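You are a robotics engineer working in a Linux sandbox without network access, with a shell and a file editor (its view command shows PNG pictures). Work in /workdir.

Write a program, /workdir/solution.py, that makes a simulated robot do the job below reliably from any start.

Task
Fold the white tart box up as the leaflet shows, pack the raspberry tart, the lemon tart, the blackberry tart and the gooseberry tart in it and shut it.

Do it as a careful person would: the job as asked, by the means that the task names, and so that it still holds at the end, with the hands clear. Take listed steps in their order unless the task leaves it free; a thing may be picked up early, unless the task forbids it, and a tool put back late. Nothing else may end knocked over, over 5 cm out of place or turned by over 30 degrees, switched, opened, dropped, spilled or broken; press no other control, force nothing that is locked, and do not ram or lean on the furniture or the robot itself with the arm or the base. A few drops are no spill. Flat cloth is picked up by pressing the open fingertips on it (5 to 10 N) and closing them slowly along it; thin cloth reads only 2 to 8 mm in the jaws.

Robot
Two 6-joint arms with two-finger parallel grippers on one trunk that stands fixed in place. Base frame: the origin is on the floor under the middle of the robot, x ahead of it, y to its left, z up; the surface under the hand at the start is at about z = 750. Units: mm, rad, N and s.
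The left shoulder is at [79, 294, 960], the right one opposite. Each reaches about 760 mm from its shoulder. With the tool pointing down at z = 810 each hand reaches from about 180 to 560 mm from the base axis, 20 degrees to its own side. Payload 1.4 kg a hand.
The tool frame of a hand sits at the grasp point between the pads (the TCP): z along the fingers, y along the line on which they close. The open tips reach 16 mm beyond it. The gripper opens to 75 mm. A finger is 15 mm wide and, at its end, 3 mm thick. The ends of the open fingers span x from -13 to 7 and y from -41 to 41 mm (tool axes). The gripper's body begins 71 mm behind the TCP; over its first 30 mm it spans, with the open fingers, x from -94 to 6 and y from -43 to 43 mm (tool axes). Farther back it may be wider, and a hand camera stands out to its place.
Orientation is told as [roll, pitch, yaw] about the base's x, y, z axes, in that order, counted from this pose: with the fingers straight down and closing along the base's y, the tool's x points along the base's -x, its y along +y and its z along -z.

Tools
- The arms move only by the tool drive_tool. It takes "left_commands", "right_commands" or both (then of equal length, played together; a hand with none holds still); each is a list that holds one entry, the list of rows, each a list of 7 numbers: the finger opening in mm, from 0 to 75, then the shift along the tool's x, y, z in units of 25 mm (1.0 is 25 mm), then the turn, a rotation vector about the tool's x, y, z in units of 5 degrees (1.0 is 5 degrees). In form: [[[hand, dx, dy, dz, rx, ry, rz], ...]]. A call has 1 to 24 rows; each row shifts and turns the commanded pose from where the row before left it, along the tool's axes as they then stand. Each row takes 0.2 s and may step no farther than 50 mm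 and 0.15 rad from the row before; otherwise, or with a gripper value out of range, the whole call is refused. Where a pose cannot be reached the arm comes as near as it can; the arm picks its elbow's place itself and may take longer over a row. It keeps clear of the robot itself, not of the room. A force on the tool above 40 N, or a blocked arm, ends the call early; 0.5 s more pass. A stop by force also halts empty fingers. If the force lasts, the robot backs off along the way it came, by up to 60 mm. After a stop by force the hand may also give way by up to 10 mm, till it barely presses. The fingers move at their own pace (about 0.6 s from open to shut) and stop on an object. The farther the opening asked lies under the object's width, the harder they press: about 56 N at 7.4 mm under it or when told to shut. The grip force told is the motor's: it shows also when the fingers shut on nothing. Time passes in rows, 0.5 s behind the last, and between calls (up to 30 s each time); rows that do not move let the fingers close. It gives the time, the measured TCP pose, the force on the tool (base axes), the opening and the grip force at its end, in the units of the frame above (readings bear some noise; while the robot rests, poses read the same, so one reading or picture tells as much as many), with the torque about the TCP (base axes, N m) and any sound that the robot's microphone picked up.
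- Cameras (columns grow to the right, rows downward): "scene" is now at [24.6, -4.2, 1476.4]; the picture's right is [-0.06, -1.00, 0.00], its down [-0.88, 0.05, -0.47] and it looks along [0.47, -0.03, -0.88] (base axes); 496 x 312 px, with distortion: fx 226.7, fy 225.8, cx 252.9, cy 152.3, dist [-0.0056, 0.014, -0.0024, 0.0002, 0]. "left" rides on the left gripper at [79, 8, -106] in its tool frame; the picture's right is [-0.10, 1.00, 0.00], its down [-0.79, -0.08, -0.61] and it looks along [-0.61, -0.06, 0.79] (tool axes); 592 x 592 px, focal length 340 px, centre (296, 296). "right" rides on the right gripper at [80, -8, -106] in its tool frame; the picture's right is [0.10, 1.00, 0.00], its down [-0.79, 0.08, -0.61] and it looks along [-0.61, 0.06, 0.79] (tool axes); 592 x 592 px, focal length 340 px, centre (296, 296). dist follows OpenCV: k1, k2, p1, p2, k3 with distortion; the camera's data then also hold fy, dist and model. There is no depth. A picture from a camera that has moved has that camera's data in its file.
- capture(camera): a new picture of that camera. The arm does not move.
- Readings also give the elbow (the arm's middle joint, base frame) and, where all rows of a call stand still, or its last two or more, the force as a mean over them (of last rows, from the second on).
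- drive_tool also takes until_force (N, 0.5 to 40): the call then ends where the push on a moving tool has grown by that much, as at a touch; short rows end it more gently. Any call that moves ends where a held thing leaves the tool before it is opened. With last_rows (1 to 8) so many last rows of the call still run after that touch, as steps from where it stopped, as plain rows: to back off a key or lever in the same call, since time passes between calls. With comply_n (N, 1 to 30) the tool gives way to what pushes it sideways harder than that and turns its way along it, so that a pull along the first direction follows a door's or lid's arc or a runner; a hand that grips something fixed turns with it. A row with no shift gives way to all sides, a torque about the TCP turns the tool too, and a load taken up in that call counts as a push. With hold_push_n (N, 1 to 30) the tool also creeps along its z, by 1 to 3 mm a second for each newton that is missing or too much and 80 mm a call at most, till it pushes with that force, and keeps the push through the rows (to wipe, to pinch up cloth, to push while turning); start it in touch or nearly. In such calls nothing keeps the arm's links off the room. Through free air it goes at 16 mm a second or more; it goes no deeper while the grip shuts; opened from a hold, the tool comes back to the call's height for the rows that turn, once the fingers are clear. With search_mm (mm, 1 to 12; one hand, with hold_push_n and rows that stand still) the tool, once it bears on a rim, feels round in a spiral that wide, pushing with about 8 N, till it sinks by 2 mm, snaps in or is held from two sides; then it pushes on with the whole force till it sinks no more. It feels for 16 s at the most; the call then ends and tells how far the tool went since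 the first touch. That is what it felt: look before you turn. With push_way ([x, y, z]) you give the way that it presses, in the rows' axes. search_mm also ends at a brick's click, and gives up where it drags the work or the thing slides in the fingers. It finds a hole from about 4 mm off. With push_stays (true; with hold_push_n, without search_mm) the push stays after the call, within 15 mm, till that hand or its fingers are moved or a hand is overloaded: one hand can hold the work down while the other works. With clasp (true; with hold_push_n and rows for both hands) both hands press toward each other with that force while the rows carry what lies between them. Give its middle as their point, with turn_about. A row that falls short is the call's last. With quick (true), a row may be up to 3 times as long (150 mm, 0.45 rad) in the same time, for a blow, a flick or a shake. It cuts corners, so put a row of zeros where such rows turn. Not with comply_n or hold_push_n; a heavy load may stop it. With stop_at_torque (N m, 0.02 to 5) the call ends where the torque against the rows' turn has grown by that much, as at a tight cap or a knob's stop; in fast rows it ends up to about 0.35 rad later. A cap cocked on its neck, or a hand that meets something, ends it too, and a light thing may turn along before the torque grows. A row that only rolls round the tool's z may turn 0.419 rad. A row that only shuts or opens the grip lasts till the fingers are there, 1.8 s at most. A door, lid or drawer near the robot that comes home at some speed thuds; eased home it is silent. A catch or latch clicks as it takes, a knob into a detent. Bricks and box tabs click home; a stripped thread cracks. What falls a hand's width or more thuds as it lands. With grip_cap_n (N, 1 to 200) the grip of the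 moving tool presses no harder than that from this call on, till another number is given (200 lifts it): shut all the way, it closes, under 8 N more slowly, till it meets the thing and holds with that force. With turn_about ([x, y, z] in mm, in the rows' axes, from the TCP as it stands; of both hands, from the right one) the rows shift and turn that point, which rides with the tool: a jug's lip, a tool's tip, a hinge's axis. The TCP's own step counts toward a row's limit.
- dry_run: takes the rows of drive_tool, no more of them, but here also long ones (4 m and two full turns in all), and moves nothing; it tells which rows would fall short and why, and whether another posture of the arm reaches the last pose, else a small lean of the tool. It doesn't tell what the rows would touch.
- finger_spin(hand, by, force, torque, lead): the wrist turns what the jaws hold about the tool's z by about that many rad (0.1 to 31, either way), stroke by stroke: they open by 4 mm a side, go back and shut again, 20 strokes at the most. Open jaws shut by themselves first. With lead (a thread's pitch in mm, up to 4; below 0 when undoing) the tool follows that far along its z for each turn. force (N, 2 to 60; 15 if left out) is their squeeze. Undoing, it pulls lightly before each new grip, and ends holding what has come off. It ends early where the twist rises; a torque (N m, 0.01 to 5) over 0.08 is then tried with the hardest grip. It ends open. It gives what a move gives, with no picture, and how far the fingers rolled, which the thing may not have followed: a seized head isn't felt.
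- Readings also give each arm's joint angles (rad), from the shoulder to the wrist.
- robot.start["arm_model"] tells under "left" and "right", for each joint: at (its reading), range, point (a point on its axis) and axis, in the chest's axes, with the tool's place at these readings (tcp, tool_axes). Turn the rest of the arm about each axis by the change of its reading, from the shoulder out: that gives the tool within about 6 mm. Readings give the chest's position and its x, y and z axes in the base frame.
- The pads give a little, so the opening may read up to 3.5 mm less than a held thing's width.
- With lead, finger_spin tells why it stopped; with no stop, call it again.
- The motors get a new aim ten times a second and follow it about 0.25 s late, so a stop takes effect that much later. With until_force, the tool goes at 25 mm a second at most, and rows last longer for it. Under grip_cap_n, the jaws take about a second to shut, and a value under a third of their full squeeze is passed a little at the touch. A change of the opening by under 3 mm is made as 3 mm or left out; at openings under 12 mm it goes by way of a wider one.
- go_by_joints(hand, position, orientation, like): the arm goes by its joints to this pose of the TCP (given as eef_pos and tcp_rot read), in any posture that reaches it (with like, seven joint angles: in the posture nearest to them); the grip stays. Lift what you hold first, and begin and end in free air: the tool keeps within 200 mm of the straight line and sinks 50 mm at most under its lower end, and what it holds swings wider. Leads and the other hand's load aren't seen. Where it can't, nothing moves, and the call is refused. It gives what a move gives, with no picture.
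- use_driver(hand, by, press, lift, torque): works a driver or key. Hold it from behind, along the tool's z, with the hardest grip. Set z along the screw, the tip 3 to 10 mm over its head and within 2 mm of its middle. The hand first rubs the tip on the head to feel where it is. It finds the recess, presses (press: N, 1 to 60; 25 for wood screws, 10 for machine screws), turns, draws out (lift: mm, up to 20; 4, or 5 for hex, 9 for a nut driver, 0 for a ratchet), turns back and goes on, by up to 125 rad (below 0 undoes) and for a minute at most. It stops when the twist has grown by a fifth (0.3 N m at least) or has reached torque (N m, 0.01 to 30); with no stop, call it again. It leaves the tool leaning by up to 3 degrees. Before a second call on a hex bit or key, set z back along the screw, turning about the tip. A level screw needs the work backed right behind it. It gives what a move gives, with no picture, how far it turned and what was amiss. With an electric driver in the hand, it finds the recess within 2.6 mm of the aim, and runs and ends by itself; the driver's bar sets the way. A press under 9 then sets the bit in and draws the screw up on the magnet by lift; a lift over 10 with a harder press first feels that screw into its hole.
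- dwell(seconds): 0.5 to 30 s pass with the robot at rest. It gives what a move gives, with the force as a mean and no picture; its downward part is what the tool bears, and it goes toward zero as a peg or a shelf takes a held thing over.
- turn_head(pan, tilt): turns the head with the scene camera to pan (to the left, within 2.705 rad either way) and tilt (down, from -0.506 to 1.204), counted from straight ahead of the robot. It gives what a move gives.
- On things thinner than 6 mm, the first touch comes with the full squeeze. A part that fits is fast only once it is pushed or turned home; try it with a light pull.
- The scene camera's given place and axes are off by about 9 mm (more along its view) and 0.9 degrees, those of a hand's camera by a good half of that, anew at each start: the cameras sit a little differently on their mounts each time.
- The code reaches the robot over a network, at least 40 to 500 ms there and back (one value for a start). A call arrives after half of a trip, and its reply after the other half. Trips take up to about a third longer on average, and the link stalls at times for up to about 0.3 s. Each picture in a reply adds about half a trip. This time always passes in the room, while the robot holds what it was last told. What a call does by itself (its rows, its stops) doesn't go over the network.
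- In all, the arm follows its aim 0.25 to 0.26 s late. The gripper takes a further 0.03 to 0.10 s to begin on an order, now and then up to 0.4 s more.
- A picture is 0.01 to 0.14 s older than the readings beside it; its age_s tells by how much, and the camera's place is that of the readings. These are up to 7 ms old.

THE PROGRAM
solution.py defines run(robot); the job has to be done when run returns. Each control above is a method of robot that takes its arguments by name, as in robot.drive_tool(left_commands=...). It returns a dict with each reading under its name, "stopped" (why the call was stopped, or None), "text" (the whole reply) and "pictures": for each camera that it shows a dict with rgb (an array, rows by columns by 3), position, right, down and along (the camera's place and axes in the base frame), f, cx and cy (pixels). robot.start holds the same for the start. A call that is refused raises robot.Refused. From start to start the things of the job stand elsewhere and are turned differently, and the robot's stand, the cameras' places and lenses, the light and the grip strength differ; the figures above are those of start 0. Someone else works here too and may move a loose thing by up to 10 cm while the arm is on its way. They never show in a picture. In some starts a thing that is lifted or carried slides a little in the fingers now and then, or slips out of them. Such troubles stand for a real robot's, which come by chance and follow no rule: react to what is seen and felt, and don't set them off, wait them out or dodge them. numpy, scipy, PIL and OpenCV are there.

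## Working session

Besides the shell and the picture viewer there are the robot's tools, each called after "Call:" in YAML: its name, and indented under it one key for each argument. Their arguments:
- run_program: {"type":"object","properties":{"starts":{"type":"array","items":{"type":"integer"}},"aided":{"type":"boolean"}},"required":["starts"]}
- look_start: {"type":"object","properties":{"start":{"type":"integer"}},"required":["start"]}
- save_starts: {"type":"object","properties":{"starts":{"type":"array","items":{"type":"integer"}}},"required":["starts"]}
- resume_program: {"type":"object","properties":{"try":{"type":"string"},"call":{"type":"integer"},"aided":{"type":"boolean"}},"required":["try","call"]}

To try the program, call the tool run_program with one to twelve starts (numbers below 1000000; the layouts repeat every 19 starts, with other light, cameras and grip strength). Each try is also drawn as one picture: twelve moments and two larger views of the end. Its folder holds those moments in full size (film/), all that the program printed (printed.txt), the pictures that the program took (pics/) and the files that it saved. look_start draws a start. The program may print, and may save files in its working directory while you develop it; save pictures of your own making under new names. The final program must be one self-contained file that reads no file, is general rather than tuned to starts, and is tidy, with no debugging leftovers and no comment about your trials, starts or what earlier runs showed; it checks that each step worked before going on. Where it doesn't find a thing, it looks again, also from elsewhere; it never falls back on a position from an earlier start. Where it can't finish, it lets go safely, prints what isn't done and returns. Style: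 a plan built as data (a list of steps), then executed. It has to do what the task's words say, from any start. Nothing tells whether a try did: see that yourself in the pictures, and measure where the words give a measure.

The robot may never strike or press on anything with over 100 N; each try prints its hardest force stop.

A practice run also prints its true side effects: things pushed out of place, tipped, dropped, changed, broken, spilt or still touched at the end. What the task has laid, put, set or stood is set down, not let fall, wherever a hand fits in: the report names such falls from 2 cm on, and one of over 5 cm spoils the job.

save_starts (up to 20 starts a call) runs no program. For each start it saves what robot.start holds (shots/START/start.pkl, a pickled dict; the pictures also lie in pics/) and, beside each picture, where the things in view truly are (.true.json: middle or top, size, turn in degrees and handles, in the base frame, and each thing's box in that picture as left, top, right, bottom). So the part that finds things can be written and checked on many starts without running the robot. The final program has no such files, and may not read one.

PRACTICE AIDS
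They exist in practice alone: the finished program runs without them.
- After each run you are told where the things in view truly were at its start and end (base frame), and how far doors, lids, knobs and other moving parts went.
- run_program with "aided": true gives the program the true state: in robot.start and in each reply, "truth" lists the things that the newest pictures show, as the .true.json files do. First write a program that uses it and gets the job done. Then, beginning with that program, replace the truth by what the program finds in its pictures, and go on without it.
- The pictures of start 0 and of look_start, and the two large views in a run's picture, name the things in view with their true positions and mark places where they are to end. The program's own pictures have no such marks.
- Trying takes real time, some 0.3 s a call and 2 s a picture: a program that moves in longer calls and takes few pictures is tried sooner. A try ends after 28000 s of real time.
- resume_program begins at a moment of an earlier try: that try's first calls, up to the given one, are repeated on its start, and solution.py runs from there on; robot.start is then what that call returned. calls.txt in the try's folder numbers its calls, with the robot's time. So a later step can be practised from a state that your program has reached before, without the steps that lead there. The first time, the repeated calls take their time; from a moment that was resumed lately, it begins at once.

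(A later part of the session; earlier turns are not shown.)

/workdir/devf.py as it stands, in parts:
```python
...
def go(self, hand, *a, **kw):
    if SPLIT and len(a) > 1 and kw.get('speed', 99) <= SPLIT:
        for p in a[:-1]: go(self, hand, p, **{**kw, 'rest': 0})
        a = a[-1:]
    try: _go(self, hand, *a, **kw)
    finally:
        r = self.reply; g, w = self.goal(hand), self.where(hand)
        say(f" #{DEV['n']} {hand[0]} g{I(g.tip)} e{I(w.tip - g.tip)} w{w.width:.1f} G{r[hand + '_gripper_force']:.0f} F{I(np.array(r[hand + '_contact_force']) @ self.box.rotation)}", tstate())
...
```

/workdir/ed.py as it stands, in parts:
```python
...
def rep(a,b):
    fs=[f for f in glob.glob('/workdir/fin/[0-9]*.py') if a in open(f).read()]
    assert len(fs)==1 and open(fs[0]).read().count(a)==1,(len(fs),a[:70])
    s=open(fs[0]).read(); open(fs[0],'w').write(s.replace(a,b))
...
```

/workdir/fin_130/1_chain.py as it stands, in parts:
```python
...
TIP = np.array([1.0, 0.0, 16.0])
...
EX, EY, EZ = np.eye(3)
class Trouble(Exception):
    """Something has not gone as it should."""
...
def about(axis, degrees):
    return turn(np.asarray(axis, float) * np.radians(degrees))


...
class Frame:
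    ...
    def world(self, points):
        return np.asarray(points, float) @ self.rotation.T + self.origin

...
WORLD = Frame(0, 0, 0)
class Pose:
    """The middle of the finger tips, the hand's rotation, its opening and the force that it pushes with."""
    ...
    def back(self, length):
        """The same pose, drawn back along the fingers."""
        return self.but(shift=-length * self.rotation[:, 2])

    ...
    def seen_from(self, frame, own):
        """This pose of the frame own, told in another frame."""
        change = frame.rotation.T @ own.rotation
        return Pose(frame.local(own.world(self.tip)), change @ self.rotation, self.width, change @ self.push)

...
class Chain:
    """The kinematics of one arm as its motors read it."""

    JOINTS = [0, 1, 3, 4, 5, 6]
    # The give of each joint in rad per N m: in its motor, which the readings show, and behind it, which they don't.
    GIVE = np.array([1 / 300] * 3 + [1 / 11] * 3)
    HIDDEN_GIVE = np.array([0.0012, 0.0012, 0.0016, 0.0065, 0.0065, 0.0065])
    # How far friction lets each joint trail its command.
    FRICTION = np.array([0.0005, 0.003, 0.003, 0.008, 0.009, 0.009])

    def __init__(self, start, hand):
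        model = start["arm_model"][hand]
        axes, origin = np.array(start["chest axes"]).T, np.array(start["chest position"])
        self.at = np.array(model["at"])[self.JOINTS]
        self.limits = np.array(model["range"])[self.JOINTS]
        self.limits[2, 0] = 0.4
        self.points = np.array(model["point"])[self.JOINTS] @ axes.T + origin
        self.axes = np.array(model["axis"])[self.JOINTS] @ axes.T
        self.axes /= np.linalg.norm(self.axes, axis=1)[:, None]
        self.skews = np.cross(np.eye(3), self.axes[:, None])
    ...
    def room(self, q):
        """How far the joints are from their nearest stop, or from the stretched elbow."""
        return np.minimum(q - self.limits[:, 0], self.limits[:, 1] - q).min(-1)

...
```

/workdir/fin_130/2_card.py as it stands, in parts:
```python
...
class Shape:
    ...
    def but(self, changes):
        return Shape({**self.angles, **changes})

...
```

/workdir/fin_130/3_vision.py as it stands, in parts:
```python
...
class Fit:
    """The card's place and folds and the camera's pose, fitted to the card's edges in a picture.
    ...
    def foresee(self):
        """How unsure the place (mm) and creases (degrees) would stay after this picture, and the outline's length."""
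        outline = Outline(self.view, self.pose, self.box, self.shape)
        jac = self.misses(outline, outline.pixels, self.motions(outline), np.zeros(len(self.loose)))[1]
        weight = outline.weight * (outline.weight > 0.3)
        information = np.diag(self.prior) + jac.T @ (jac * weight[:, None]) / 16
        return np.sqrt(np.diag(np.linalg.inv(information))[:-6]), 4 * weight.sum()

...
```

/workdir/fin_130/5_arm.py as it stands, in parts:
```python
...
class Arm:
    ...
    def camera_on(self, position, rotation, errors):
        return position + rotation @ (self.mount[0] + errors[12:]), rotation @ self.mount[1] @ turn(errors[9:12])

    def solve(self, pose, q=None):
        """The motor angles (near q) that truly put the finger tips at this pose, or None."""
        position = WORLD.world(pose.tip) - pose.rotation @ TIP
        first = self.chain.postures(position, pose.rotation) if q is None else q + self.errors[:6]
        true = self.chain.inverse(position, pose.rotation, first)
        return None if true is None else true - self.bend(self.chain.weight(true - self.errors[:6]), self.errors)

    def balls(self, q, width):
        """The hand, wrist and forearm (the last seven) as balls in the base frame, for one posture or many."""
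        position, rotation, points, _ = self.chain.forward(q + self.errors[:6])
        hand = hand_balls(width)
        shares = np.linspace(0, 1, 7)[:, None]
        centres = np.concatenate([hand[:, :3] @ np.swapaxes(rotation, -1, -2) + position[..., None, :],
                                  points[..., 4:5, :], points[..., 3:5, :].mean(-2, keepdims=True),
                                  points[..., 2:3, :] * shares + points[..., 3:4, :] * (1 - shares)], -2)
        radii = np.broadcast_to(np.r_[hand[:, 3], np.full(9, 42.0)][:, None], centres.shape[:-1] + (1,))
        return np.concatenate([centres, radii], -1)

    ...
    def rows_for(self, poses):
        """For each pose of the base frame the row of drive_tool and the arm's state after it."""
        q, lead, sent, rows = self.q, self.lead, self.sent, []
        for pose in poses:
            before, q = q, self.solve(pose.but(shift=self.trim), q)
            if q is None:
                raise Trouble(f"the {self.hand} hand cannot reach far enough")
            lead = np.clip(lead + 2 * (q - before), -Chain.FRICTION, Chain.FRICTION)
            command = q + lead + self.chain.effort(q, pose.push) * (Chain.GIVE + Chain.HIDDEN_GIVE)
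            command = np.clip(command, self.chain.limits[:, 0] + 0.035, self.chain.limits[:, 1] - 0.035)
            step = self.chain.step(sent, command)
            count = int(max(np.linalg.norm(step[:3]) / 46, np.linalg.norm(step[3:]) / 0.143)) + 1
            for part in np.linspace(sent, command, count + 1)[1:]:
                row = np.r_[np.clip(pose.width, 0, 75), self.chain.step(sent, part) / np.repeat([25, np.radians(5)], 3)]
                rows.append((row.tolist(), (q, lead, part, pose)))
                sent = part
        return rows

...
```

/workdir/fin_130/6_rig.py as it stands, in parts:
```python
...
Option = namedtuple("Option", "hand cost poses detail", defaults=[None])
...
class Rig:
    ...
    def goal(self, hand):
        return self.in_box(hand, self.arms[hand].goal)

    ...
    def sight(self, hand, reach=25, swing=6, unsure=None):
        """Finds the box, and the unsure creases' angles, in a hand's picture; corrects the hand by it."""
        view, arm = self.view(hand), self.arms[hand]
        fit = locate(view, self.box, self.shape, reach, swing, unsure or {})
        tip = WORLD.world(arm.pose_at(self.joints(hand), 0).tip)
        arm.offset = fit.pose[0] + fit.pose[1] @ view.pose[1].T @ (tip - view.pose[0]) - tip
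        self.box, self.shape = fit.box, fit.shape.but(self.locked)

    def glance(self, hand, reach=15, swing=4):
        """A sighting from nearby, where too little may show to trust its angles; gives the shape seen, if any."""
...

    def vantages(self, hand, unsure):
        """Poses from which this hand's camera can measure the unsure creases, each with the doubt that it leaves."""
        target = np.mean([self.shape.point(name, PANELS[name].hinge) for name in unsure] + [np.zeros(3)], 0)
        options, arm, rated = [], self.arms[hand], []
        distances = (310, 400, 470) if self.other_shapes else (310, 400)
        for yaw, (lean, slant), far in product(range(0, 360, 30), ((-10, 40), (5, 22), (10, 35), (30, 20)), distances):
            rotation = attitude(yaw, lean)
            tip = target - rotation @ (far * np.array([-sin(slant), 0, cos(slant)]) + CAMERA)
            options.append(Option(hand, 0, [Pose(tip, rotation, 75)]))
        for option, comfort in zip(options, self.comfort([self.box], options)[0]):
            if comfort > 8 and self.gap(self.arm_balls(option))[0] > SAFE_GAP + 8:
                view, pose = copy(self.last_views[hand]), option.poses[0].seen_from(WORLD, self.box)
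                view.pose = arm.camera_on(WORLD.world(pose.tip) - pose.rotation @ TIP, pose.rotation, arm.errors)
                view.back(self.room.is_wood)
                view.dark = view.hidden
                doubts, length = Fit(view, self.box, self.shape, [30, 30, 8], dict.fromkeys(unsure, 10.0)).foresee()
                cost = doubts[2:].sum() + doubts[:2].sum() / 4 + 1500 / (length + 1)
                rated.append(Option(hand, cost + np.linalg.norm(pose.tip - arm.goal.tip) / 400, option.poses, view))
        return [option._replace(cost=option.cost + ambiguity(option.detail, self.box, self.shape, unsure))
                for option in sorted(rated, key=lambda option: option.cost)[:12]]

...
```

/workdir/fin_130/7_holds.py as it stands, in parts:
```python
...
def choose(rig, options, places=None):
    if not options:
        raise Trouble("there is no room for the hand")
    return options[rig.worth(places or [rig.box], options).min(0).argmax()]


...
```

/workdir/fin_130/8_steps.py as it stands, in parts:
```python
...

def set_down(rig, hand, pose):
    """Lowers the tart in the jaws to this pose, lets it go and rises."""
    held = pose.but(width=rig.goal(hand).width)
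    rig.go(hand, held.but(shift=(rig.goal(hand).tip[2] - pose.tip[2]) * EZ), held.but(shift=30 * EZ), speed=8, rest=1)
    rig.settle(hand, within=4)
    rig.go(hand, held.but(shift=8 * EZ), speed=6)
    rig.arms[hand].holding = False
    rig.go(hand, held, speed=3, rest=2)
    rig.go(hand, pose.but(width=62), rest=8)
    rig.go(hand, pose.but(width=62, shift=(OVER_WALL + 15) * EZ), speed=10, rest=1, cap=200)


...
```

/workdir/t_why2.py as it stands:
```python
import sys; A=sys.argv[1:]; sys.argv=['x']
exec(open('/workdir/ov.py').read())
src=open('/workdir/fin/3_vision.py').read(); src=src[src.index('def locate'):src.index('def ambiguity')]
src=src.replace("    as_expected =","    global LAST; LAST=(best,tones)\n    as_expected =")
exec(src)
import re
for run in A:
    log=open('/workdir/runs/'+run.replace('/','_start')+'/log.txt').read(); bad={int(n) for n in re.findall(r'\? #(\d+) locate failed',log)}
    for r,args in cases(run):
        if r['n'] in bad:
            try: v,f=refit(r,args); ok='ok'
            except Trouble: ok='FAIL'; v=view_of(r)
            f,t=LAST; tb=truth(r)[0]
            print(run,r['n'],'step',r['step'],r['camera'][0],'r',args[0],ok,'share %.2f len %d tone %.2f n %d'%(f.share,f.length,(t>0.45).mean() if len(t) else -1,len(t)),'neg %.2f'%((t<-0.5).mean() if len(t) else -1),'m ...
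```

```bash
cd /workdir; grep -h "^!! " runs/12[5-9]_start*/log.txt runs/130_start*/log.txt | sed -E 's/(left|right|raspberry|lemon|blackberry|gooseberry|far|near) //g; s/row [0-9]+//; s/[0-9]+(\.[0-9]+)?/N/g' | cut -c1-120 | sort | uniq -c | sort -rn | head -40; ls -d runs/12[5-9]_start* runs/130_start* | wc -l; sed -n 55,60p fin/7_holds.py
```

```text
     33 !! The box is folded, packed and shut.
      7 !! stand one side up: stopped in  (hand): the force on the tool passed its limit at N N (the readings are from after the
      7 !! shut the lid: the flap is not inside the front wall
      7 !! pack the tart: the box is not where it should be
      5 !! turn the four ears in: the hand cannot reach enough
      5 !! stand the other side up: stopped in  (hand): the force on the tool passed its limit at N N (the readings are from aft
      5 !! pack the tart: the tart has moved
      5 !! pack the tart: the hand cannot reach enough
      5 !! fold the flap in: the box is not where it should be
      4 !! pack the tart: stopped in  (hand): the held thing the tool; the commanded pose is now the measured one
      3 !! start the wing: the box is not where it should be
      3 !! lock the inner wall: the tabs have not both clicked
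      2 !! stand the other side up: the box is not where it should be
      2 !! pack the tart: the tart is not in the jaws
      2 !! lock the inner wall: stopped in  (hand): the force on the tool passed its limit at N N (the readings are from after t
      2 !! CRASH 
      1 !! turn the four ears in: the box is not where it should be
      1 !! start the wing: stopped in  (hand): the held thing the tool; the commanded pose is now the measured one
      1 !! stand the other side up: the side wall does not stay up
      1 !! stand the other side up: the side is not in the jaws
      1 !! stand the other side up: the arm is in the robot's own way
      1 !! shut the lid: the wing is not in the jaws
      1 !! shut the lid: stopped in  (hand): the held thing the tool; the commanded pose is now the measured one
      1 !! fold the flap in: the flap is not in the jaws
      1 !! Not done: turn the four ears in; raise the front wall; lock the inner wall; raise the back wall; start the wing; bend
      1 !! Not done: shut the lid
      1 !! Not done: pack the tart; pack the tart; pack the tart; pack the tart; see that all four are in; shut the lid
      1 !! Not done: lock the inner wall; raise the back wall; start the wing; bend the wing; bend the wing; press the wing in; 
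39
def choose(rig, options, places=None):
    if not options:
        raise Trouble("there is no room for the hand")
    return options[rig.worth(places or [rig.box], options).min(0).argmax()]
```

```bash
cd /workdir; python3 t_why2.py 130/95 130/108 130/100 2>&1 | cut -c1-120; sed -n '/^== 9 /,/^== 10/p' runs/130_start95/log.txt | W=150 ./F | head -60; sed -n '/^== 14 /,/^== 15/p' runs/130_start95/log.txt | W=150 ./F | head -60
```

```text
130/95 268 step 9 r r 25 FAIL share 1.00 len 80 tone 1.00 n 14080 neg 0.00 moved [ 3. -0. -3.] w [-0.5099999904632568, -
130/95 277 step 9 r r 25 FAIL share 0.95 len 84 tone 1.00 n 15586 neg 0.00 moved [ 2. -3. -1.] w [-0.5099999904632568, -
130/95 286 step 9 r r 25 FAIL share 1.00 len 108 tone 1.00 n 15037 neg 0.00 moved [-1. -5. -2.] w [-0.5099999904632568, 
130/108 387 step 14 r r 25 FAIL share 0.78 len 428 tone 0.48 n 13146 neg 0.00 moved [-10. -15.   0.] w [-0.6100000143051
130/100 467 step 16 l r 15 FAIL share 1.00 len 84 tone 0.96 n 145553 neg 0.00 moved [-11.   2.   0.] w [-0.4799999892711
== 9 start the near wing #257 t766 B[386,-96,-10] BW35
* best_place [382,-103,-9]->[410,-170,28] hint(410, -170, 12) worth[18] space17 20s
* choose right comfort44 cost0 far side al0 lean0 f1 
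 #258 r g[87,0,83] e[4,2,-1] w55.9 G0 F[-7,-4,-1] B[386,-96,-10] BW35
= #259 hand r25 share0.99 len668 moved[1,6,-2] err[-3,-2,-1] cam[0,0,3]
 #260 r g[87,0,28] e[2,2,-1] w55.9 G0 F[-2,-2,2] B[386,-96,-10] BW35
 #261 r g[87,0,28] e[3,4,-2] w1.9 G56 F[-4,-4,0] B[391,-94,-10] BW35
 #262 r g[107,-12,28] e[1,2,-3] w1.9 G56 F[4,6,0] B[418,-165,29] BW35
 #263 r g[87,0,28] e[7,1,-1] w1.9 G56 F[-7,1,0] B[425,-162,29]z756 BW35
 #264 r g[89,0,83] e[6,2,-3] w40.0 G0 F[1,-1,-2] B[422,-164,29] BW34
 #265 r g[-94,-54,133] e[2,-1,-3] w75.0 G0 F[3,-1,0] B[422,-164,29] BW34 LID-2
= #266 hand r45 share0.97 len928 moved[6,-1,1] err[-6,-7,0] cam[0,0,-1]
* choose right comfort22 cost2 near wing al5 lean0 f1 
 #267 r g[-153,-203,93] e[4,3,-1] w72.0 G0 F[-2,-2,3] B[422,-164,29] BW34 LID-2
? #268 locate failed r25 B[422,-164,29] BW34 LID-2
!! start the near wing: the box is not where it should be
 #269 r g[-149,-200,92] e[3,0,-1] w75.0 G0 F[1,1,-3] B[422,-164,29] BW34 LID-2
 #270 r g[-193,-193,127] e[4,-2,0] w75.0 G0 F[0,1,-3] B[422,-164,29] BW34 LID-2
 #271 r g[-274,-110,180] e[8,-3,-4] w75.0 G0 F[-1,0,-2] B[422,-164,29] BW34 LID-2
= #272 scene r140 share0.98 len1584 moved[-3,5,-1] err[-10,-2,-1] cam[0,0,0] NW=1/1
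 #273 r g[-134,-159,179] e[2,-1,-2] w75.0 G0 F[-2,4,-1] B[422,-164,29] BW34 LID-2
= #274 hand r20 share0.99 len1152 moved[3,-4,0] err[-7,-6,-1] cam[0,0,-2] NW=1/1
* best_place [415,-170,28]->[415,-170,28] hint(410, -170, 12) worth[17] space13 
* choose right comfort19 cost2 near wing al5 lean0 f1 
 #276 r g[-153,-204,92] e[3,3,-4] w72.0 G0 F[-1,-1,3] B[422,-164,29] BW34 LID-2
? #277 locate failed r25 B[422,-164,29] BW34 LID-2
!! start the near wing: the box is not where it should be
 #278 r g[-150,-201,88] e[3,0,-3] w75.0 G0 F[0,0,-3] B[422,-164,29] BW34 LID-2
 #279 r g[-193,-195,123] e[2,-2,-2] w75.0 G0 F[3,0,-3] B[422,-164,29] BW34 LID-2
 #280 r g[-272,-116,180] e[9,-2,-3] w75.0 G0 F[0,-1,-2] B[422,-164,29] BW34 LID-2
= #281 scene r140 share0.99 len1592 moved[-3,4,0] err[-10,-2,-1] cam[0,0,0] NW=1/1
 #282 r g[-134,-161,175] e[2,-2,-2] w75.0 G0 F[-2,3,-2] B[422,-164,29] BW34 LID-2
= #283 hand r20 share0.97 len1076 moved[3,-4,0] err[-6,-6,-1] cam[0,0,-3] NW=0/1
* best_place [416,-170,28]->[416,-170,28] hint(410, -170, 12) worth[15] space14 
* choose right comfort19 cost2 near wing al5 lean0 f1 
 #285 r g[-153,-204,92] e[2,1,-3] w72.0 G0 F[-2,-1,3] B[422,-164,29] BW34 LID-2
? #286 locate failed r25 B[422,-164,29] BW34 LID-2
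 #287 r g[-100,-212,80] e[3,1,-2] w72.0 G0 F[-2,1,5] B[422,-164,29] BW34 LID-2
 #288 r g[-99,-207,86] e[3,1,-3] w2.1 G56 F[-1,-3,-3] B[425,-159,27]z759 BW32 NW12
 #289 r g[-73,-202,95] e[13,-3,-5] w2.1 G56 F[-4,1,1] B[453,-154,26] BW32 LID2 NW114
 #290 dwell B[449,-155,25]z754 BW32 LID2 NW114
 #291 r g[-88,-201,96] e[-4,2,-5] w1.9 G56 F[4,-3,-2] B[417,-160,29] BW33 LID-2 NW70
 #292 r g[-88,-201,96] e[1,1,-3] w1.9 G56 F[3,-3,-1] B[421,-159,29]z754 BW34 LID-2 NW68
 #293 r g[-107,-173,140] e[5,-3,-1] w30.0 G0 F[4,-3,0] B[422,-159,29] BW34 LID-2 NW67
 #294 r g[-85,-133,204] e[5,-1,-3] w75.0 G0 F[-6,2,-2] B[422,-159,29] BW34 LID-2 NW67
= #295 hand r45 share0.97 len1196 moved[5,4,0] err[-1,-8,-1] cam[0,0,1] NW=68/67
== 10 bend the far wing #295 t900 B[422,-159,29] BW34 LID-2 NW67
== 14 fold the flap in #375 t1142 B[418,-101,-10] BW33 FWg98 LID-3 NW98
* best_place [412,-111,-10]->[412,-111,-10] hint(410, -130, 0) worth[19] space78 
* choose right comfort21 cost1 flap al0 lean24 f1 
 #376 r g[-22,-344,146] e[2,0,-2] w72.0 G0 F[-2,3,1] B[418,-101,-10] BW33 FWg98 LID-3 NW98
= #377 hand r25 share0.99 len356 moved[-4,4,0] err[-11,-6,0] cam[0,0,0]
 #378 r g[0,-300,121] e[-1,2,-1] w72.0 G0 F[3,-3,-2] B[418,-101,-10] BW33 FWg98 LID-3 NW98
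 #379 r g[0,-300,121] e[1,2,-2] w2.1 G55 F[0,-2,0] B[418,-101,-10] BW33 FWg98 LID-3 NW98
 #381 r g[0,-270,123] e[2,3,-2] w2.1 G56 F[-4,-3,0] B[411,-93,-8] BW31 FL113 FWg98 NW98
 #382 dwell B[411,-94,-8] BW31 FL113 FWg98 NW98
 #383 r g[0,-282,130] e[2,-2,0] w2.1 G56 F[-1,1,-3] B[416,-101,-9] BW32 FL65 FWg98 NW98
 #384 r g[0,-282,130] e[2,0,-1] w2.1 G56 F[0,1,-2] B[416,-99,-9] BW32 FL65 FWg98 NW98
 #385 r g[-22,-277,180] e[5,1,-1] w29.7 G0 F[1,-1,-3] B[415,-99,-9] BW32 FL65 FWg98 NW98
 #386 r g[-94,-196,189] e[2,1,-1] w75.0 G0 F[3,1,1] B[415,-99,-9] BW32 FL65 FWg98 NW98
= #387 hand r45 share0.92 len1412 moved[2,0,0] err[-5,-8,-1] cam[0,0,0] FL=0/65
* best_place [410,-107,-10]->[410,-107,-10] hint(410, -130, 0) worth[19] space74 
* choose right comfort26 cost1 flap al0 lean24 f1 
 #388 r g[-22,-340,152] e[-1,2,0] w72.0 G0 F[0,1,2] B[415,-99,-9] BW32 FL65 FWg98 NW98
= #389 hand r25 share1.00 len244 moved[-10,-3,1] err[-16,-11,0] cam[0,0,0] BW=40/32 FL=0/65
 #390 r g[0,-297,126] e[0,2,-1] w72.0 G0 F[4,-4,-3] B[415,-99,-9] BW32 FL65 FWg98 NW98
 #391 r g[0,-297,126] e[3,0,0] w0.0 G41 F[-3,3,1] B[417,-94,-9] BW31 FL66 FWg98 LID-2 NW98
!! fold the flap in: the flap is not in the jaws
 #392 r g[3,-297,125] e[3,0,0] w60.4 G0 F[0,0,0] B[417,-94,-9] BW31 FL66 FWg98 LID-2 NW98
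 #393 r g[-16,-332,172] e[2,1,-3] w60.4 G0 F[0,0,-3] B[417,-94,-9] BW31 FL66 FWg98 LID-2 NW98
 #394 r g[-120,-313,180] e[-3,4,0] w75.0 G0 F[-1,1,1] B[417,-94,-9] BW31 FL66 FWg98 LID-2 NW98
= #395 scene r140 share0.96 len2244 moved[13,13,0] err[-5,-4,-1] cam[0,0,0] FL=77/66
 #396 r g[-45,-167,220] e[1,2,-1] w75.0 G0 F[-5,-3,-2] B[417,-94,-9] BW31 FL66 FWg98 LID-2 NW98
= #397 hand r20 share0.99 len1692 moved[-2,-4,0] err[-7,-8,-1] cam[0,0,0] FL=71/66
== 15 set the box ready #397 t1210 B[417,-94,-9] BW31 FL66 FWg98 LID-2 NW98
```

```bash
cd /workdir; sed -n 426,461p fin/8_steps.py; sed -n 40,103p fin/7_holds.py; grep -n "def locate" -A32 fin/3_vision.py
```

```text
def raise_back_wall(rig):
    tip_box(rig, "back wall", 90, 90, 30, (380, -100, -10))


def fold_flap(rig, name, top, hint):
    """Takes a wing or the flap by its faces, in the air, and turns it to the angle top."""
    shape, options = rig.shape, []
    toward_flap = np.sign(PANELS[name].axis @ -EY)
    alongs = [toward_flap * along for along in (-30, -5, 20, 40)] if toward_flap else (-45, 0, 45)
    candidates = grips(name, alongs, range(-60, 61, 12), 18)
    for ahead, raised in product((0, 15, 30), (-8, 0, 15, 30)):
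        first = shape.but({name: shape[name] + ahead})
        last = shape.but({name: top + 4, "back wall": shape["back wall"] + raised})
        stages = [first, blend(first, last, 0.5), last, shape.but({name: max(rest_after(top) + 3, first[name])})]
        options += grip_options(shape, candidates, stages, 72, ahead / 8 + abs(raised) / 6)
    arrange(rig, [options], hint, 0.015, BASE)
    option = choose(rig, options)
    grip, stages = option.detail
    rig.park("left")
    take(rig, option)
    lead(rig, "right", grip, stages[0], stages[2], 5)
    rig.pause(8)
    lead(rig, "right", grip, stages[2], stages[3], 7)
    leave(rig, "right", grip.on(stages[3]), 30)
    rig.shape = rig.shape.but({name: rest_after(top)})
    rig.inspect({name: (0, max(rest_after(top), shape[name]) + 14)})


def bend_wing(rig, name):
    """Bends a wing as far as one hold allows; the near one needs two holds."""
    if name == "near wing" and rig.shape[name] < 48:
        fold_flap(rig, name, 116, (410, -170, 12))
    else:
        fold_flap(rig, name, 148, (410, -150, -70))


def grip_options(shape, candidates, stages, width, cost=0.0):
    """Ways to take a panel and lead it through the stages; each has the poses to come, to hold and to leave."""
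    name = candidates[0].name
    paths = []
    for grip in candidates:
        around, held = grip.around(shape, stages[0], width), [grip.on(stage) for stage in stages]
        paths.append([around.back(55), around, *held, held[-1].but(width=34).back(45)])
    balls = np.array([[pose.balls() for pose in path] for path in paths])
    coming = np.minimum(shape.gap(balls[:, :2]).min(1), shape.gap((balls[:, 0] + 2 * balls[:, 1]) / 3))
    holding = np.min([stage.gap(balls[:, 2 + i], family(name)) for i, stage in enumerate(stages)], 0)
    costs = cost + np.maximum(0, 10 - coming) + 2 * np.maximum(0, 3 - holding)
    return [Option("right", tight + abs(grip.lean) % 90 / 25 + abs(grip.along) / 40, path, (grip, stages))
            for grip, path, tight, fits in zip(candidates, paths, costs, (coming > 2) & (holding > -3)) if fits]


def choose(rig, options, places=None):
    if not options:
        raise Trouble("there is no room for the hand")
    return options[rig.worth(places or [rig.box], options).min(0).argmax()]


def take(rig, option):
    """Takes hold of a panel, and checks that the card is in the jaws."""
    hand, grip, (hover, around, held), planned = option.hand, option.detail[0], option.poses[:3], rig.shape
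    rig.travel(hand, hover)
    seen = rig.expect_box(hand)
    rig.arms[hand].offset = rig.arms[hand].offset - rig.box.rotation @ (grip.on(seen).tip - grip.on(planned).tip)
    rig.go(hand, hover, around, speed=10)
    rig.go(hand, around.but(width=20), around.but(width=20), around.toward(held, 0.3).but(width=14),
           around.toward(held, 0.6).but(width=0), held, speed=8, rest=4, cap=200)
    for squeeze in (45, 34):
        if rig.reply[hand + "_gripper_force"] < 30:
            rig.go(hand, held, rest=3, cap=squeeze)
    if not 1.0 < rig.width(hand) < 6.0:
        raise Trouble(f"the {grip.name} is not in the jaws")
    rig.arms[hand].holding = True


def leave(rig, hand, pose, width=40):
    rig.go(hand, pose, speed=15)
    rig.arms[hand].holding = False
    wide = pose.but(width=width)
    rig.go(hand, pose.but(width=14), wide, wide, wide.back(55), speed=15)


def lead(rig, hand, grip, first, last, step, press=0):
    """Turns the panel in the jaws from one shape of the card to another."""
    count = int(abs(last[grip.name] - first[grip.name]) / step) + 2
    rig.go(hand, *(grip.on(blend(first, last, share), press=press) for share in np.linspace(0, 1, count)), speed=15)


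def between(first, last, share):
    return Frame(*(first.values + (last.values - first.values) * share))


def carry(rig, hand, place):
    """Slides the box to a place by the wall that is in the jaws."""
    if place.distance(rig.box) > 1:
        held = rig.goal(hand).but(push=np.zeros(3))
        path = [held.seen_from(rig.box, between(rig.box, place, share)) for share in np.linspace(0.2, 1, 5)]
        rig.go(hand, *path, speed=12, spin=3, rest=1)
        rig.box = place


282:def locate(view, box, shape, reach, swing, unsure):
283-    """Fits the card in a picture; unsure gives the range of angles for creases that may be anywhere."""
284-    if 4 < shape["back wall"] < 75:
285-        unsure = {"back wall": (shape["back wall"] - 15, shape["back wall"] + 12)} | unsure
286-    loose = {name: 2.5 for name, panel in PANELS.items() if panel.parent and (shape[name] or shape[panel.parent])}
287-    loose |= {"lid": 5.0} if "back wall" in unsure else {}
288-    loose |= dict.fromkeys(unsure, 8.0)
289-    skip = {kin for name in unsure for kin in family(name)}
290-    rough = max((align(view, box, shape, reach, swing, left_out) for left_out in [(), skip][:1 + bool(skip)]),
291-                key=Fit.support)
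292-
293-    def attempt(guess, start):
294-        fit = Fit(view, box, guess, [reach, reach, swing], loose)
295-        fit.box, fit.pose = start.box, start.pose
296-        return fit.refine(7, 5, 3, 2, 2)
297-
298-    def merit(fit):
299-        return fit.support() - 3 * sum(min(abs(fit.shape[name] - shape[name]), 30) for name in unsure)
300-
301-    best = attempt(shape, rough)
302-    for name, (low, high) in unsure.items():
303-        angles = [*rough.likely(best.shape, name, np.arange(low, high + 1, 4.0))]
304-        angles += range(int(low), int(high) + 1, 12) if "wing" in name else []
305-        guesses = [best.shape.but({name: angle}) for angle in angles if abs(angle - best.shape[name]) > 3]
306-        fits, least = [attempt(guess, rough) for guess in guesses], best.evidence(family(name)) + 20
307-        best = max([best] + [fit for fit in fits if fit.evidence(family(name)) > least], key=merit)
308-        if best.share < 0.85 and len(family(name)) > 1:
309-            guesses = [best.shape.but({name: angle}) for angle in np.arange(low, high + 1, 6.0)]
310-            best = max([best] + [attempt(guess, align(view, box, guess, reach, swing)) for guess in guesses], key=merit)
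311-    tones = view.tone[view.bright_part(best.box, best.shape, best.pose) & ~view.hidden & ~view.dark & ~view.vivid]
312-    in_place = best.box.distance(box) < 8
313-    as_expected = in_place and reach <= (15 if unsure else 25)
314-    least_share, least_length = (0.5, 60) if as_expected else (0.7, min(60 + 2 * reach, 160))
```

```bash
cd /workdir; sed -n 311,322p fin/3_vision.py; grep -n "locate(\|\.sight(\|\.glance(\|\.inspect(" fin/*.py | cut -c1-150; cat ed.py; sed -n 1,40p dry.py
```

```text
    tones = view.tone[view.bright_part(best.box, best.shape, best.pose) & ~view.hidden & ~view.dark & ~view.vivid]
    in_place = best.box.distance(box) < 8
    as_expected = in_place and reach <= (15 if unsure else 25)
    least_share, least_length = (0.5, 60) if as_expected else (0.7, min(60 + 2 * reach, 160))
    least_card = (0.35 if in_place else 0.5) * len(tones)
    if best.share < least_share or best.length < least_length or (tones > 0.45).sum() < least_card:
        raise Trouble("the box is not where it should be")
    return best


def ambiguity(view, box, shape, unsure):
    """How easily the creases' angles may be taken for quite other ones in this view."""
fin/3_vision.py:282:def locate(view, box, shape, reach, swing, unsure):
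fin/6_rig.py:255:        fit = locate(view, self.box, self.shape, reach, swing, unsure or {})
fin/6_rig.py:264:            self.sight(hand, reach, swing)
fin/6_rig.py:271:        seen = self.glance(hand, 25, 6)
fin/6_rig.py:305:                return self.sight(hand, reach, swing, unsure)
fin/6_rig.py:312:        fit = locate(view, self.box, self.shape, reach, swing, unsure or {})
fin/7_holds.py:178:        rig.inspect({})
fin/8_steps.py:147:    rig.glance(hand, 12, 3)
fin/8_steps.py:197:    rig.sight(hand)
fin/8_steps.py:199:    rig.inspect({side: (0, 64)})
fin/8_steps.py:213:    rig.inspect({side: (44, 100)})
fin/8_steps.py:264:    rig.inspect(dict.fromkeys(ears, (50, 100)))
fin/8_steps.py:303:    rig.inspect({wall: (0, 60)})
fin/8_steps.py:395:    rig.inspect({"front wall": (28, 64), "wall top": (10, 82)}, 20, 6)
fin/8_steps.py:451:    rig.inspect({name: (0, max(rest_after(top), shape[name]) + 14)})
fin/8_steps.py:530:    rig.inspect(unsure)
fin/8_steps.py:660:    rig.inspect({})
fin/8_steps.py:691:        if not rig.glance(hand):
fin/8_steps.py:695:            rig.sight(hand, 110, 25)
fin/8_steps.py:723:    rig.inspect({})
fin/8_steps.py:842:    rig.inspect({name: (rig.shape[name] - 16, min(rig.shape[name] + 16, 96)) for name in HINGES}, 14, 4)
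fin/8_steps.py:923:        rig.inspect(dict.fromkeys(WINGS, (0, 116)))
fin/8_steps.py:927:    rig.inspect({"flap": (-20, 84)})
fin/9_plan.py:51:            rig.inspect(unsure, 20, 6)
import glob
def rep(a,b):
    fs=[f for f in glob.glob('/workdir/fin/[0-9]*.py') if a in open(f).read()]
    assert len(fs)==1 and open(fs[0]).read().count(a)==1,(len(fs),a[:70])
    s=open(fs[0]).read(); open(fs[0],'w').write(s.replace(a,b))
def redef(name,text):
    """replaces a top-level def/class or a method (name='    def x')"""
    import re
    ind=len(name)-len(name.lstrip()); pat=re.compile(r'^'+re.escape(name)+r'\b.*?(?=^\n+^ {0,%d}\S|\Z)'%ind,re.S|re.M)
    fs=[f for f in glob.glob('/workdir/fin/[0-9]*.py') if pat.search(open(f).read())]; assert len(fs)==1,(name,fs)
    s=open(fs[0]).read(); assert len(pat.findall(s))==1,name
    open(fs[0],'w').write(pat.sub(lambda m:text.strip('\n')+'\n',s))
"""dry.py RUN STEP [upto]: plays the plan from a checkpoint on an ideal robot with ideal sight (planner check)"""
import sys,os,glob,pickle,base64,time,numpy as np,types
from scipy.spatial.transform import Rotation as R
run,step=sys.argv[1],int(sys.argv[2]); ck=None if run[0]=='L' else sorted(glob.glob('/workdir/runs/'+run.replace('/','_start')+('' if '/' in run else '*')+f'/ck_{step:02d}_*.pkl'))[-1]
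src='\n\n'.join(open(f).read() for f in sorted(glob.glob('/workdir/fin/[0-9]*.py')))+'\n\n'+open('/workdir/devf.py').read()
d=f'/tmp/dry{os.getpid()}'; os.makedirs(d); os.chdir(d); open('s.py','w').write(src)
G={'__name__':'sol'}; exec(compile(src,d+'/s.py','exec'),G); G['RESUME']=ck and base64.b64encode(open(ck,'rb').read()); G['UPTO']=int(sys.argv[3]) if len(sys.argv)>3 else 99
G['checkpoint']=lambda *a:None; G['dump']=lambda o:None; G['tstate']=lambda:''; G['_print']=lambda *a,**k:print(*a,**k) if 'file' in k else None
import re
def bad(l):
    if l.startswith('=='): S['step']=l.split()[1]; return False
    m=re.search(r'comfort(-?\d+) cost(-?\d+)',l); g=re.search(r'gap(-?\d+)',l); w=re.search(r'worth\[(.*)\] space(-?\d+)',l)
    b=l[0]=='!' or l[0]==' ' or (m and (int(m[1])<7 or int(m[2])>11)) or (g and int(g[1])<31) or (w and (min(map(int,w[1].split(',')))<5 or int(w[2])<8))
    if b: print(S['step'],re.sub(r' [zx]\[.*?\]| hint\(.*?\)','',l.strip())[:110])
    return False
S={}; Rig=G['_Rig']
def call(rig,control,**k):
    S['rig']=rig; r=rig.reply=dict(rig.reply); r['text']=''; r['stopped']=None; G['DEV']['n']+=1; r['t']+=0.8+k.get('seconds',0)
    rig.clicks=2
    for h in G['HANDS']:
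        for row in k.get(h+'_commands',[[]])[0]:
            assert np.linalg.norm(row[1:4])*25<=50 and np.linalg.norm(row[4:])*np.radians(5)<=.15,row
            r['t']+=.2; r[h+'_width']=max(row[0],45 if rig.arms[h].cap==2.5 else 2.5 if rig.arms[h].cap>30 else 65); r[h+'_gripper_force']=53
_go=G['_go']
def go(rig,h,*a,**k):
    _go(rig,h,*a,**k); arm=rig.arms[h]; r=rig.reply; q=np.array(r[h+'_joint angles']); q[G['Chain'].JOINTS]=arm.q
    p,m=arm.chain.forward(arm.q)[:2]; r[h+'_joint angles']=q; r[h+'_eef_pos']=p; r[h+'_tcp_rot']=R.from_matrix(m@G['DOWN']).as_euler('xyz')
    o=rig.arms[G['OTHER'][h]]; b=arm.balls(arm.q,arm.goal.width); g=G['gap_between'](b,o.balls(o.q,o.goal.width)); room=np.degrees(arm.chain.room(arm.q)); bg=G['body_gap'](b[:-7]); rg=rig.room.gap(b)
    if g<25 or room<1.5 or bg<28 or (rg<5 and G['DEV']['step'] not in range(14,19)): G['say'](f"! tight {h} arms{g:.0f} joints{room:.1f} body{bg:.0f} things{rg:.0f} at{G['I'](rig.goal(h).tip)}")
G['_go']=go; Rig.call=call
Rig.sight=lambda *a,**k:None
def survey(rig,*a,**k): rig.park(*G['HANDS'])
Rig.survey=survey
G['find_tarts']=lambda rig,v:None
G['see_lid']=lambda rig:rig.inspect({})
G['spot_tarts']=lambda rig,h,near:{k:rig.box.local(p) for k,p in rig.all_tarts().items()}
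G['FIRST']=int(os.environ['F']) if 'F' in os.environ else None
start={}
if not ck:
    import json
```

```bash
cd /workdir; cat > e1.py <<'E'
from ed import *
rep('''    """Fits the card in a picture; unsure gives the range of angles for creases that may be anywhere."""
''','''    """Fits the card in a picture; unsure gives the range of angles for creases that may be anywhere."""
    mere_check = reach <= (15 if unsure else 25)
''')
rep('''    as_expected = in_place and reach <= (15 if unsure else 25)
    least_share, least_length = (0.5, 60) if as_expected else''','''    least_share, least_length = (0.5, 60) if mere_check and in_place else''')
rep('''    def balls(self, q, width):
        """The hand, wrist''','''    def reach(self, pose, q):
        """The motor angles for a pose; rather than stretch the elbow, the hand leans outward a little."""
        axis, found = np.cross(WORLD.world(pose.tip) - self.chain.points[0], EZ), []
        for lean in range(9):
            posture = self.solve(Pose(pose.tip, about(axis / np.linalg.norm(axis), lean) @ pose.rotation), q)
            if posture is not None and posture[2] > self.chain.limits[2, 0] + Chain.SPARE:
                return posture
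            found += [] if posture is None else [posture]
        if not found:
            raise Trouble(f"the {self.hand} hand cannot reach far enough")
        return found[0]

    def balls(self, q, width):
        """The hand, wrist''')
rep('''            before, q = q, self.solve(pose.but(shift=self.trim), q)
            if q is None:
                raise Trouble(f"the {self.hand} hand cannot reach far enough")
''','''            before, q = q, self.reach(pose.but(shift=self.trim), q)
''')
rep('''self.chain.limits[:, 0] + 0.035, self.chain.limits[:, 1] - 0.035)''','''self.chain.limits[:, 0] + Chain.SPARE, self.chain.limits[:, 1] - Chain.SPARE)''')
rep('''    FRICTION = np.array([0.0005, 0.003, 0.003, 0.008, 0.009, 0.009])
''','''    FRICTION = np.array([0.0005, 0.003, 0.003, 0.008, 0.009, 0.009])
    # How far a command keeps from a joint's stop.
    SPARE = 0.035
''')
rep('''    def vantages(self, hand, unsure):''','''    def prospect(self, hand, pose, unsure=()):
        """The doubt about the box that a picture from this pose would leave, and a likeness of that picture."""
        view, arm, pose = copy(self.last_views[hand]), self.arms[hand], pose.seen_from(WORLD, self.box)
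        view.pose = arm.camera_on(WORLD.world(pose.tip) - pose.rotation @ TIP, pose.rotation, arm.errors)
        view.back(self.room.is_wood)
        view.dark = view.hidden
        doubts, length = Fit(view, self.box, self.shape, [30, 30, 8], dict.fromkeys(unsure, 10.0)).foresee()
        return doubts[2:].sum() + doubts[:2].sum() / 4 + 1500 / (length + 1), view

    def vantages(self, hand, unsure):''')
rep('''                view, pose = copy(self.last_views[hand]), option.poses[0].seen_from(WORLD, self.box)
                view.pose = arm.camera_on(WORLD.world(pose.tip) - pose.rotation @ TIP, pose.rotation, arm.errors)
                view.back(self.room.is_wood)
                view.dark = view.hidden
                doubts, length = Fit(view, self.box, self.shape, [30, 30, 8], dict.fromkeys(unsure, 10.0)).foresee()
                cost = doubts[2:].sum() + doubts[:2].sum() / 4 + 1500 / (length + 1)
                rated.append(Option(hand, cost + np.linalg.norm(pose.tip - arm.goal.tip) / 400, option.poses, view))
''','''                doubt, view = self.prospect(hand, option.poses[0], unsure)
                far = np.linalg.norm(option.poses[0].tip - self.goal(hand).tip)
                rated.append(Option(hand, doubt + far / 400, option.poses, view))
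''')
rep('''        options, arm, rated = [], self.arms[hand], []
''','''        options, rated = [], []
''')
rep('''        if not rig.glance(hand):
            lookout = choose(rig, [Option(hand, -rise / 3, [pose.but(shift=rise * EZ)])
                                   for pose in way[:-4:-1] for rise in (20, 55)]).poses[0]
            rig.go(hand, lookout, speed=12, rest=1)
            rig.sight(hand, 110, 25)
            rig.go(hand, lookout, way[-1], speed=12)
''','''        if not (rig.glance(hand) or look_from_way(rig, hand, way) or rig.attempt):
            raise Trouble("the box is not where it should be")
''')
rep('''def set_down(rig, hand, pose):''','''def look_from_way(rig, hand, way):
    """Goes back along the way to where more of the box shows, seeks it and returns; says whether it was found."""
    lookouts = [(i, pose.but(shift=rise * EZ)) for i, pose in enumerate(way) for rise in (20, 55)]
    _, _, (lookout,), i = choose(rig, [Option(hand, rig.prospect(hand, pose)[0] - i / 3, [pose], i)
                                       for i, pose in lookouts])
    rig.go(hand, *way[i:][::-1], lookout, speed=14, spin=5, rest=1)
    seen = rig.glance(hand, 110, 25)
    rig.go(hand, lookout, *way[i:], speed=14, spin=5, rest=1)
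    return bool(rig.glance(hand) or seen)


def set_down(rig, hand, pose):''')
E
python3 e1.py; awk 'length>120{print FILENAME": "FNR}' fin/*.py; grep -n "class Shape" -A25 fin/2_card.py; sed -n 1,100p devf.py | cut -c1-220
```

```text
83:class Shape:
84-    """The card with its creases at given angles in degrees."""
85-
86-    def __init__(self, angles):
87-        self.angles = {name: float(angles.get(name, 0.0)) for name in PANELS}
88-        self.places = {"base": (np.eye(3), np.zeros(3))}
89-        for name, panel in PANELS.items():
90-            if panel.parent:
91-                rotation, shift = self.places[panel.parent]
92-                fold = about(panel.axis, self.angles[name])
93-                self.places[name] = rotation @ fold, rotation @ (panel.hinge - fold @ panel.hinge) + shift
94-
95-    def __getitem__(self, name):
96-        return self.angles[name]
97-
98-    def but(self, changes):
99-        return Shape({**self.angles, **changes})
100-
101-    def point(self, name, flat):
102-        """Where a point of the flat blank has got to."""
103-        rotation, shift = self.places[name]
104-        return np.asarray(flat, float) @ rotation.T + shift
105-
106-    def shaded(self, eye):
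107-        """The panels that turn a steep outer face to this point. In the table's light that may look like wood."""
108-        return [name for name, (rotation, shift) in self.places.items()
# ===== DEV HOOKS (not part of the final program)
import pickle, io, base64, builtins, time, traceback
builtins.DEVG = globals(); RESUME = FIRST = None; SPLIT = 0; TRIES = 9; UPTO = 99; DEV = {'n': 0, 'A': {}, 'B': None, 'T': {}, 'step': 0}
np.set_printoptions(linewidth=200, suppress=True, precision=1)
SHORT = {'right side': 'NS', 'left side': 'FS', 'right front ear': 'NFe', 'left front ear': 'FFe', 'right back ear': 'NBe', 'left back ear': 'FBe',
         'front wall': 'FW', 'wall top': 'WT', 'inner wall': 'IW', 'back wall': 'BW', 'lid': 'LID', 'right lid wing': 'NW', 'left lid wing': 'FWg', 'lid flap': 'FL'}
MINE = {'NS': 'near side', 'FS': 'far side', 'NFe': 'near front ear', 'FFe': 'far front ear', 'NBe': 'near back ear', 'FBe': 'far back ear', 'FW': 'front wall', 'WT': 'wall top', 'IW': 'inner wall', 'BW': 'back wall', 'L
INV = {v: k for k, v in MINE.items()}
def say(*a):
    with open('log.txt', 'a') as f: print(*a, file=f)
def I(v): return str(np.round(v).astype(int).tolist()).replace(' ', '')
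def learn(r):
    for t in r.get('truth', []):
        n = t['name']
        if n == 'white tart box': DEV['B'] = t
        elif 'now' in t and n[15:] in SHORT: DEV['A'][SHORT[n[15:]]] = t['now']
        elif n.endswith(' tart') or 'sheet' in n: DEV['T'][n.split()[0]] = t
def tframe():
    b = DEV['B']; return b and Frame(b['centre'][0], b['centre'][1], b['yaw'] % 360 - 180)
def tstate():
    b = DEV['B']
    return (f"B{I(tframe().values)}" + (f"z{b['centre'][2]:.0f}" if b['centre'][2] > 753 else '') + ' ' + ' '.join(f"{k}{v:.0f}" for k, v in sorted(DEV['A'].items()) if abs(v) >= 1.5)) if b else ''
def dump(o):
    with open('rec.pkl', 'ab') as f: pickle.dump(o, f)
_call = Rig.call
def call(self, control, **kw):
    _call(self, control, **kw); DEV['n'] += 1; r = self.reply; learn(r)
    dump(dict(n=DEV['n'], control=control, r={k: v for k, v in r.items() if k != 'pictures'}))
    extra = [l for l in r['text'].split('\n') if 'heard' in l or 'out of reach' in l]
    if r['stopped'] or extra: say(f"!#{DEV['n']}", (r['stopped'] or '')[:110], *extra)
    if control == 'dwell': say(f" #{DEV['n']} dwell", tstate())
Rig.call = call
_go = Rig.go
def go(self, hand, *a, **kw):
    if SPLIT and len(a) > 1 and kw.get('speed', 99) <= SPLIT:
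        for p in a[:-1]: go(self, hand, p, **{**kw, 'rest': 0})
        a = a[-1:]
    try: _go(self, hand, *a, **kw)
    finally:
        r = self.reply; g, w = self.goal(hand), self.where(hand)
        say(f" #{DEV['n']} {hand[0]} g{I(g.tip)} e{I(w.tip - g.tip)} w{w.width:.1f} G{r[hand + '_gripper_force']:.0f} F{I(np.array(r[hand + '_contact_force']) @ self.box.rotation)}", tstate())
Rig.go = go
_view = Rig.view
def view(self, camera):
    v = _view(self, camera); DEV['view'] = v
    dump(dict(n=DEV['n'], control='view', camera=camera, png=cv2.imencode('.png', v.rgb)[1], focal=v.focal, centre=v.centre, pose=v.pose, hidden=np.packbits(v.hidden), backed=np.packbits(v.backed),
              usual=self.tints.get(camera), box=self.box.values, angles=self.shape.angles, B=DEV['B'], A=dict(DEV['A']), T=dict(DEV['T']), step=DEV['step']))
    return v
Rig.view = view
_locate = locate
def locate(view, box, shape, reach, swing, unsure):
    dump(dict(n=DEV['n'], control='locate', args=(reach, swing, unsure)))
    try: f = _locate(view, box, shape, reach, swing, unsure)
    except Trouble: say(f"? #{DEV['n']} locate failed r{reach}", tstate()); raise
    t = tframe()
    say(f"= #{DEV['n']} {'scene' if view.size[0] < 500 else 'hand'} r{reach} share{f.share:.2f} len{f.length:.0f} moved{I(f.box.values - box.values)}", f"err{I(f.box.values - t.values)} cam{I(f.pose[0] - view.pose[0])}" 
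        *[f"{INV[k]}={f.shape[k]:.0f}/{DEV['A'].get(INV[k], -99):.0f}" for k in INV if k in unsure or (t and abs(f.shape[k] - DEV['A'].get(INV[k], f.shape[k])) > 6)])
    return f
locate.__globals__['locate'] = locate
def traced(name, text):
    f = globals()[name]
    def g(*a, **k):
        t = time.process_time(); o = f(*a, **k); t = time.process_time() - t
        say(f"* {name}", text(o, *a, **k), f"{t:.0f}s" if t > 3 else ''); return o
    globals()[name] = g
def otext(rig, o):
    d = o.detail; d = d[0] if isinstance(d, tuple) else d; d = getattr(d, 'grip', d)
    return f"{o.hand} comfort{rig.comfort([rig.box], [o])[0, 0]:.0f} cost{o.cost:.0f} " + (f"{d.name} al{d.along:.0f} lean{d.lean:.0f} f{d.flip}" if isinstance(d, Grip) else f"z{I(o.poses[-1].rotation[:, 2] * 100)} x{I(o
traced('choose', lambda o, rig, *a: otext(rig, o))
traced('take_side_to', lambda o, rig, *a: otext(rig, o))
traced('best_route', lambda o, rig, *a: otext(rig, o))
traced('best_place', lambda o, rig, demands, hint, *a: f"{I(rig.box.values)}->{I(o.values)} hint{hint} worth{I([rig.worth([o], d).max() for d in demands])} space{free_space(rig, [o], ON_TABLE)[0]:.0f}")
traced('fit_errors', lambda o, arms, guess: f"moved{I(o.values - guess.values)} " + (f"err{(o.values - tframe().values).round(1)} " if DEV['B'] else '') + ' '.join(f"{a.hand} n{len(a.sightings)} rms{np.sqrt(np.mean(a.mis
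traced('find_tarts', lambda o, rig, v: ' '.join(f"{k[0]}{I(p[:2] - DEV['T'][k]['centre'][:2]) if k in DEV['T'] else I(p[:2])}" for k, p in rig.tarts.items()) + f" sheet{rig.sheet is not None and I(rig.sheet.values)}")
traced('spot_tarts', lambda o, rig, hand, near: ' '.join(f"{k[0]}{I(p[:2])}" + (f"/{I(tframe().local(DEV['T'][k]['centre']))}" if k in DEV['T'] else '') for k, p in o.items()))
_CLS = {k: v for k, v in globals().items() if isinstance(v, type) and v.__module__ == Rig.__module__}
class _P(pickle.Pickler):
    def persistent_id(s, o): return 'robot' if o is DEV.get('robot') else None
    def reducer_override(s, o):
        if isinstance(o, type) and _CLS.get(o.__name__) is o: return eval, (f"__import__('builtins').DEVG['_CLS']['{o.__name__}']",)
        return NotImplemented
def checkpoint(rig, i):
    import zlib
    r = copy(rig); r.reply = {k: v for k, v in rig.reply.items() if k != 'pictures'}; r.last_views = {}
    for h, v in rig.last_views.items():
        v = copy(v); v.rgb = v.tint = v.tone = None; v.dark = v.backed = v.hidden; r.last_views[h] = v
    f = io.BytesIO(); _P(f).dump((r, {k: v for k, v in DEV.items() if k not in ('robot', 'view')}))
    open(f"ck_{i:02d}_{DEV['n']}.pkl", 'wb').write(zlib.compress(f.getvalue()))
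_carry_out = carry_out
def carry_out(rig, step):
    i = DEV['step'] = PLAN0.index(step); checkpoint(rig, i); say(f"== {i} {step.name} #{DEV['n']} t{rig.reply['t']:.0f}", tstate())
    return _carry_out(rig, step)
_recover = recover
def recover(rig, step):
    DEV['f'] = DEV.get('f', 0) + 1
    if DEV['f'] >= TRIES: raise KeyError('enough')
    return _recover(rig, step)
_print = print
def print(*a, **k):
    if 'file' not in k: say('!!', *a)
```

```bash
cd /workdir; python3 - <<'E'
from ed import *
rep('''                far = np.linalg.norm(option.poses[0].tip - self.goal(hand).tip)
                rated.append(Option(hand, doubt + far / 400, option.poses, view))''','''                way = np.linalg.norm(option.poses[0].tip - self.goal(hand).tip)
                rated.append(Option(hand, doubt + way / 400, option.poses, view))''')
E
sed -n 40,70p dry.py; cat ld.py | head -50
```

```text
    import json
    n=run[1:]; start=pickle.load(open(f'/workdir/shots/{n}/start.pkl','rb')); T={t['name']:t for cam in ('right','left','scene') for t in json.load(open(f'/workdir/shots/{n}/pics/000_{cam}.true.json'))['things']}
    def setup(rig):
        b=T['white tart box']; rig.box=G['Frame'](*b['centre'][:2],b['yaw']%360-180); G['dump']=lambda o:None
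        for h in G['HANDS']: rig.view(h)
        v=rig.view('scene'); room=rig.room=G['Room'](v,rig.box,rig.shape); sh=T['small baking sheet']; rig.sheet=G['Frame'](*sh['centre'][:2],sh['yaw'])
        room.things|=np.abs(G['Frame'](*sh['centre'][:2],sh['yaw']).local(room.GROUND)[...,:2]).max(-1)<88; room.bare&=~room.things; room.sort_things(rig.sheet,[])
        rig.tarts={k:np.array(T[k+' tart']['centre'],float) for k in G['FILLINGS'] if k+' tart' in T}; rig.park(*G['HANDS'])
    G['PLAN0'][:2]=[G['Step']('setup',setup),G['Step']('nothing',lambda r:None)]
t=time.time(); G['run'](types.SimpleNamespace(start=start)); 
print(''.join(l[:int(os.environ.get('W',150))].rstrip()+'\n' for l in open('log.txt') if not l.startswith(' #') and (not os.environ.get('Q') or bad(l))),'cpu',round(time.time()-t)); os.system(f'rm -r {d}')
import glob,pickle,json,time,sys
for f in sorted(glob.glob('/workdir/fin/[0-9]*.py')): exec(compile(open(f).read(),f,'exec'))
np.set_printoptions(linewidth=200,suppress=True,precision=1)
def start_of(s): return pickle.load(open(f'/workdir/shots/{s}/start.pkl','rb'))
def truth_of(s): return {t['name']:t for cam in ('right','left','scene') for t in json.load(open(f'/workdir/shots/{s}/pics/000_{cam}.true.json'))['things']}
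def mont(t,n,f='/workdir/v/a.png'):
    t=t+[t[0]*0]*(-len(t)%n); cv2.imwrite(f,np.vstack([np.hstack(t[i:i+n]) for i in range(0,len(t),n)]))
def rig_of(run,step):
    import zlib,io,builtins
    g=globals(); g['_CLS']={k:v for k,v in g.items() if isinstance(v,type)}; builtins.DEVG=g
    class U(pickle.Unpickler):
        def persistent_load(s,pid): return None
    r=U(io.BytesIO(zlib.decompress(open(sorted(glob.glob('/workdir/runs/'+run.replace('/','_start')+('' if '/' in run else '*')+f'/ck_{step:02d}_*.pkl'))[-1],'rb').read()))).load()[0]
    r.__dict__.setdefault('locked',HEMMED if r.clicks>=2 else {}); r.sheet is None or r.sort_things(); return r
def recs(run):
    f=open(sorted(glob.glob('/workdir/runs/'+run.replace('/','_start')+('' if '/' in run else '*')+'/rec.pkl'))[-1],'rb')
    while True:
        try: yield pickle.load(f)
        except EOFError: break
def view_of(o):
    rgb=cv2.imdecode(o['png'],1); e,a=o['pose']
    v=View(dict(f=o['focal'],cx=o['centre'][0],cy=o['centre'][1],rgb=rgb,position=e,right=a[:,0],down=a[:,1],along=a[:,2]))
    un=lambda b:np.unpackbits(b)[:rgb.shape[0]*rgb.shape[1]].reshape(rgb.shape[:2])>0
    v.hidden=un(o['hidden']); v.backed=un(o['backed']); v.back=lambda f:None; v.grade(None,o['usual']); del v.back
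    return v
```

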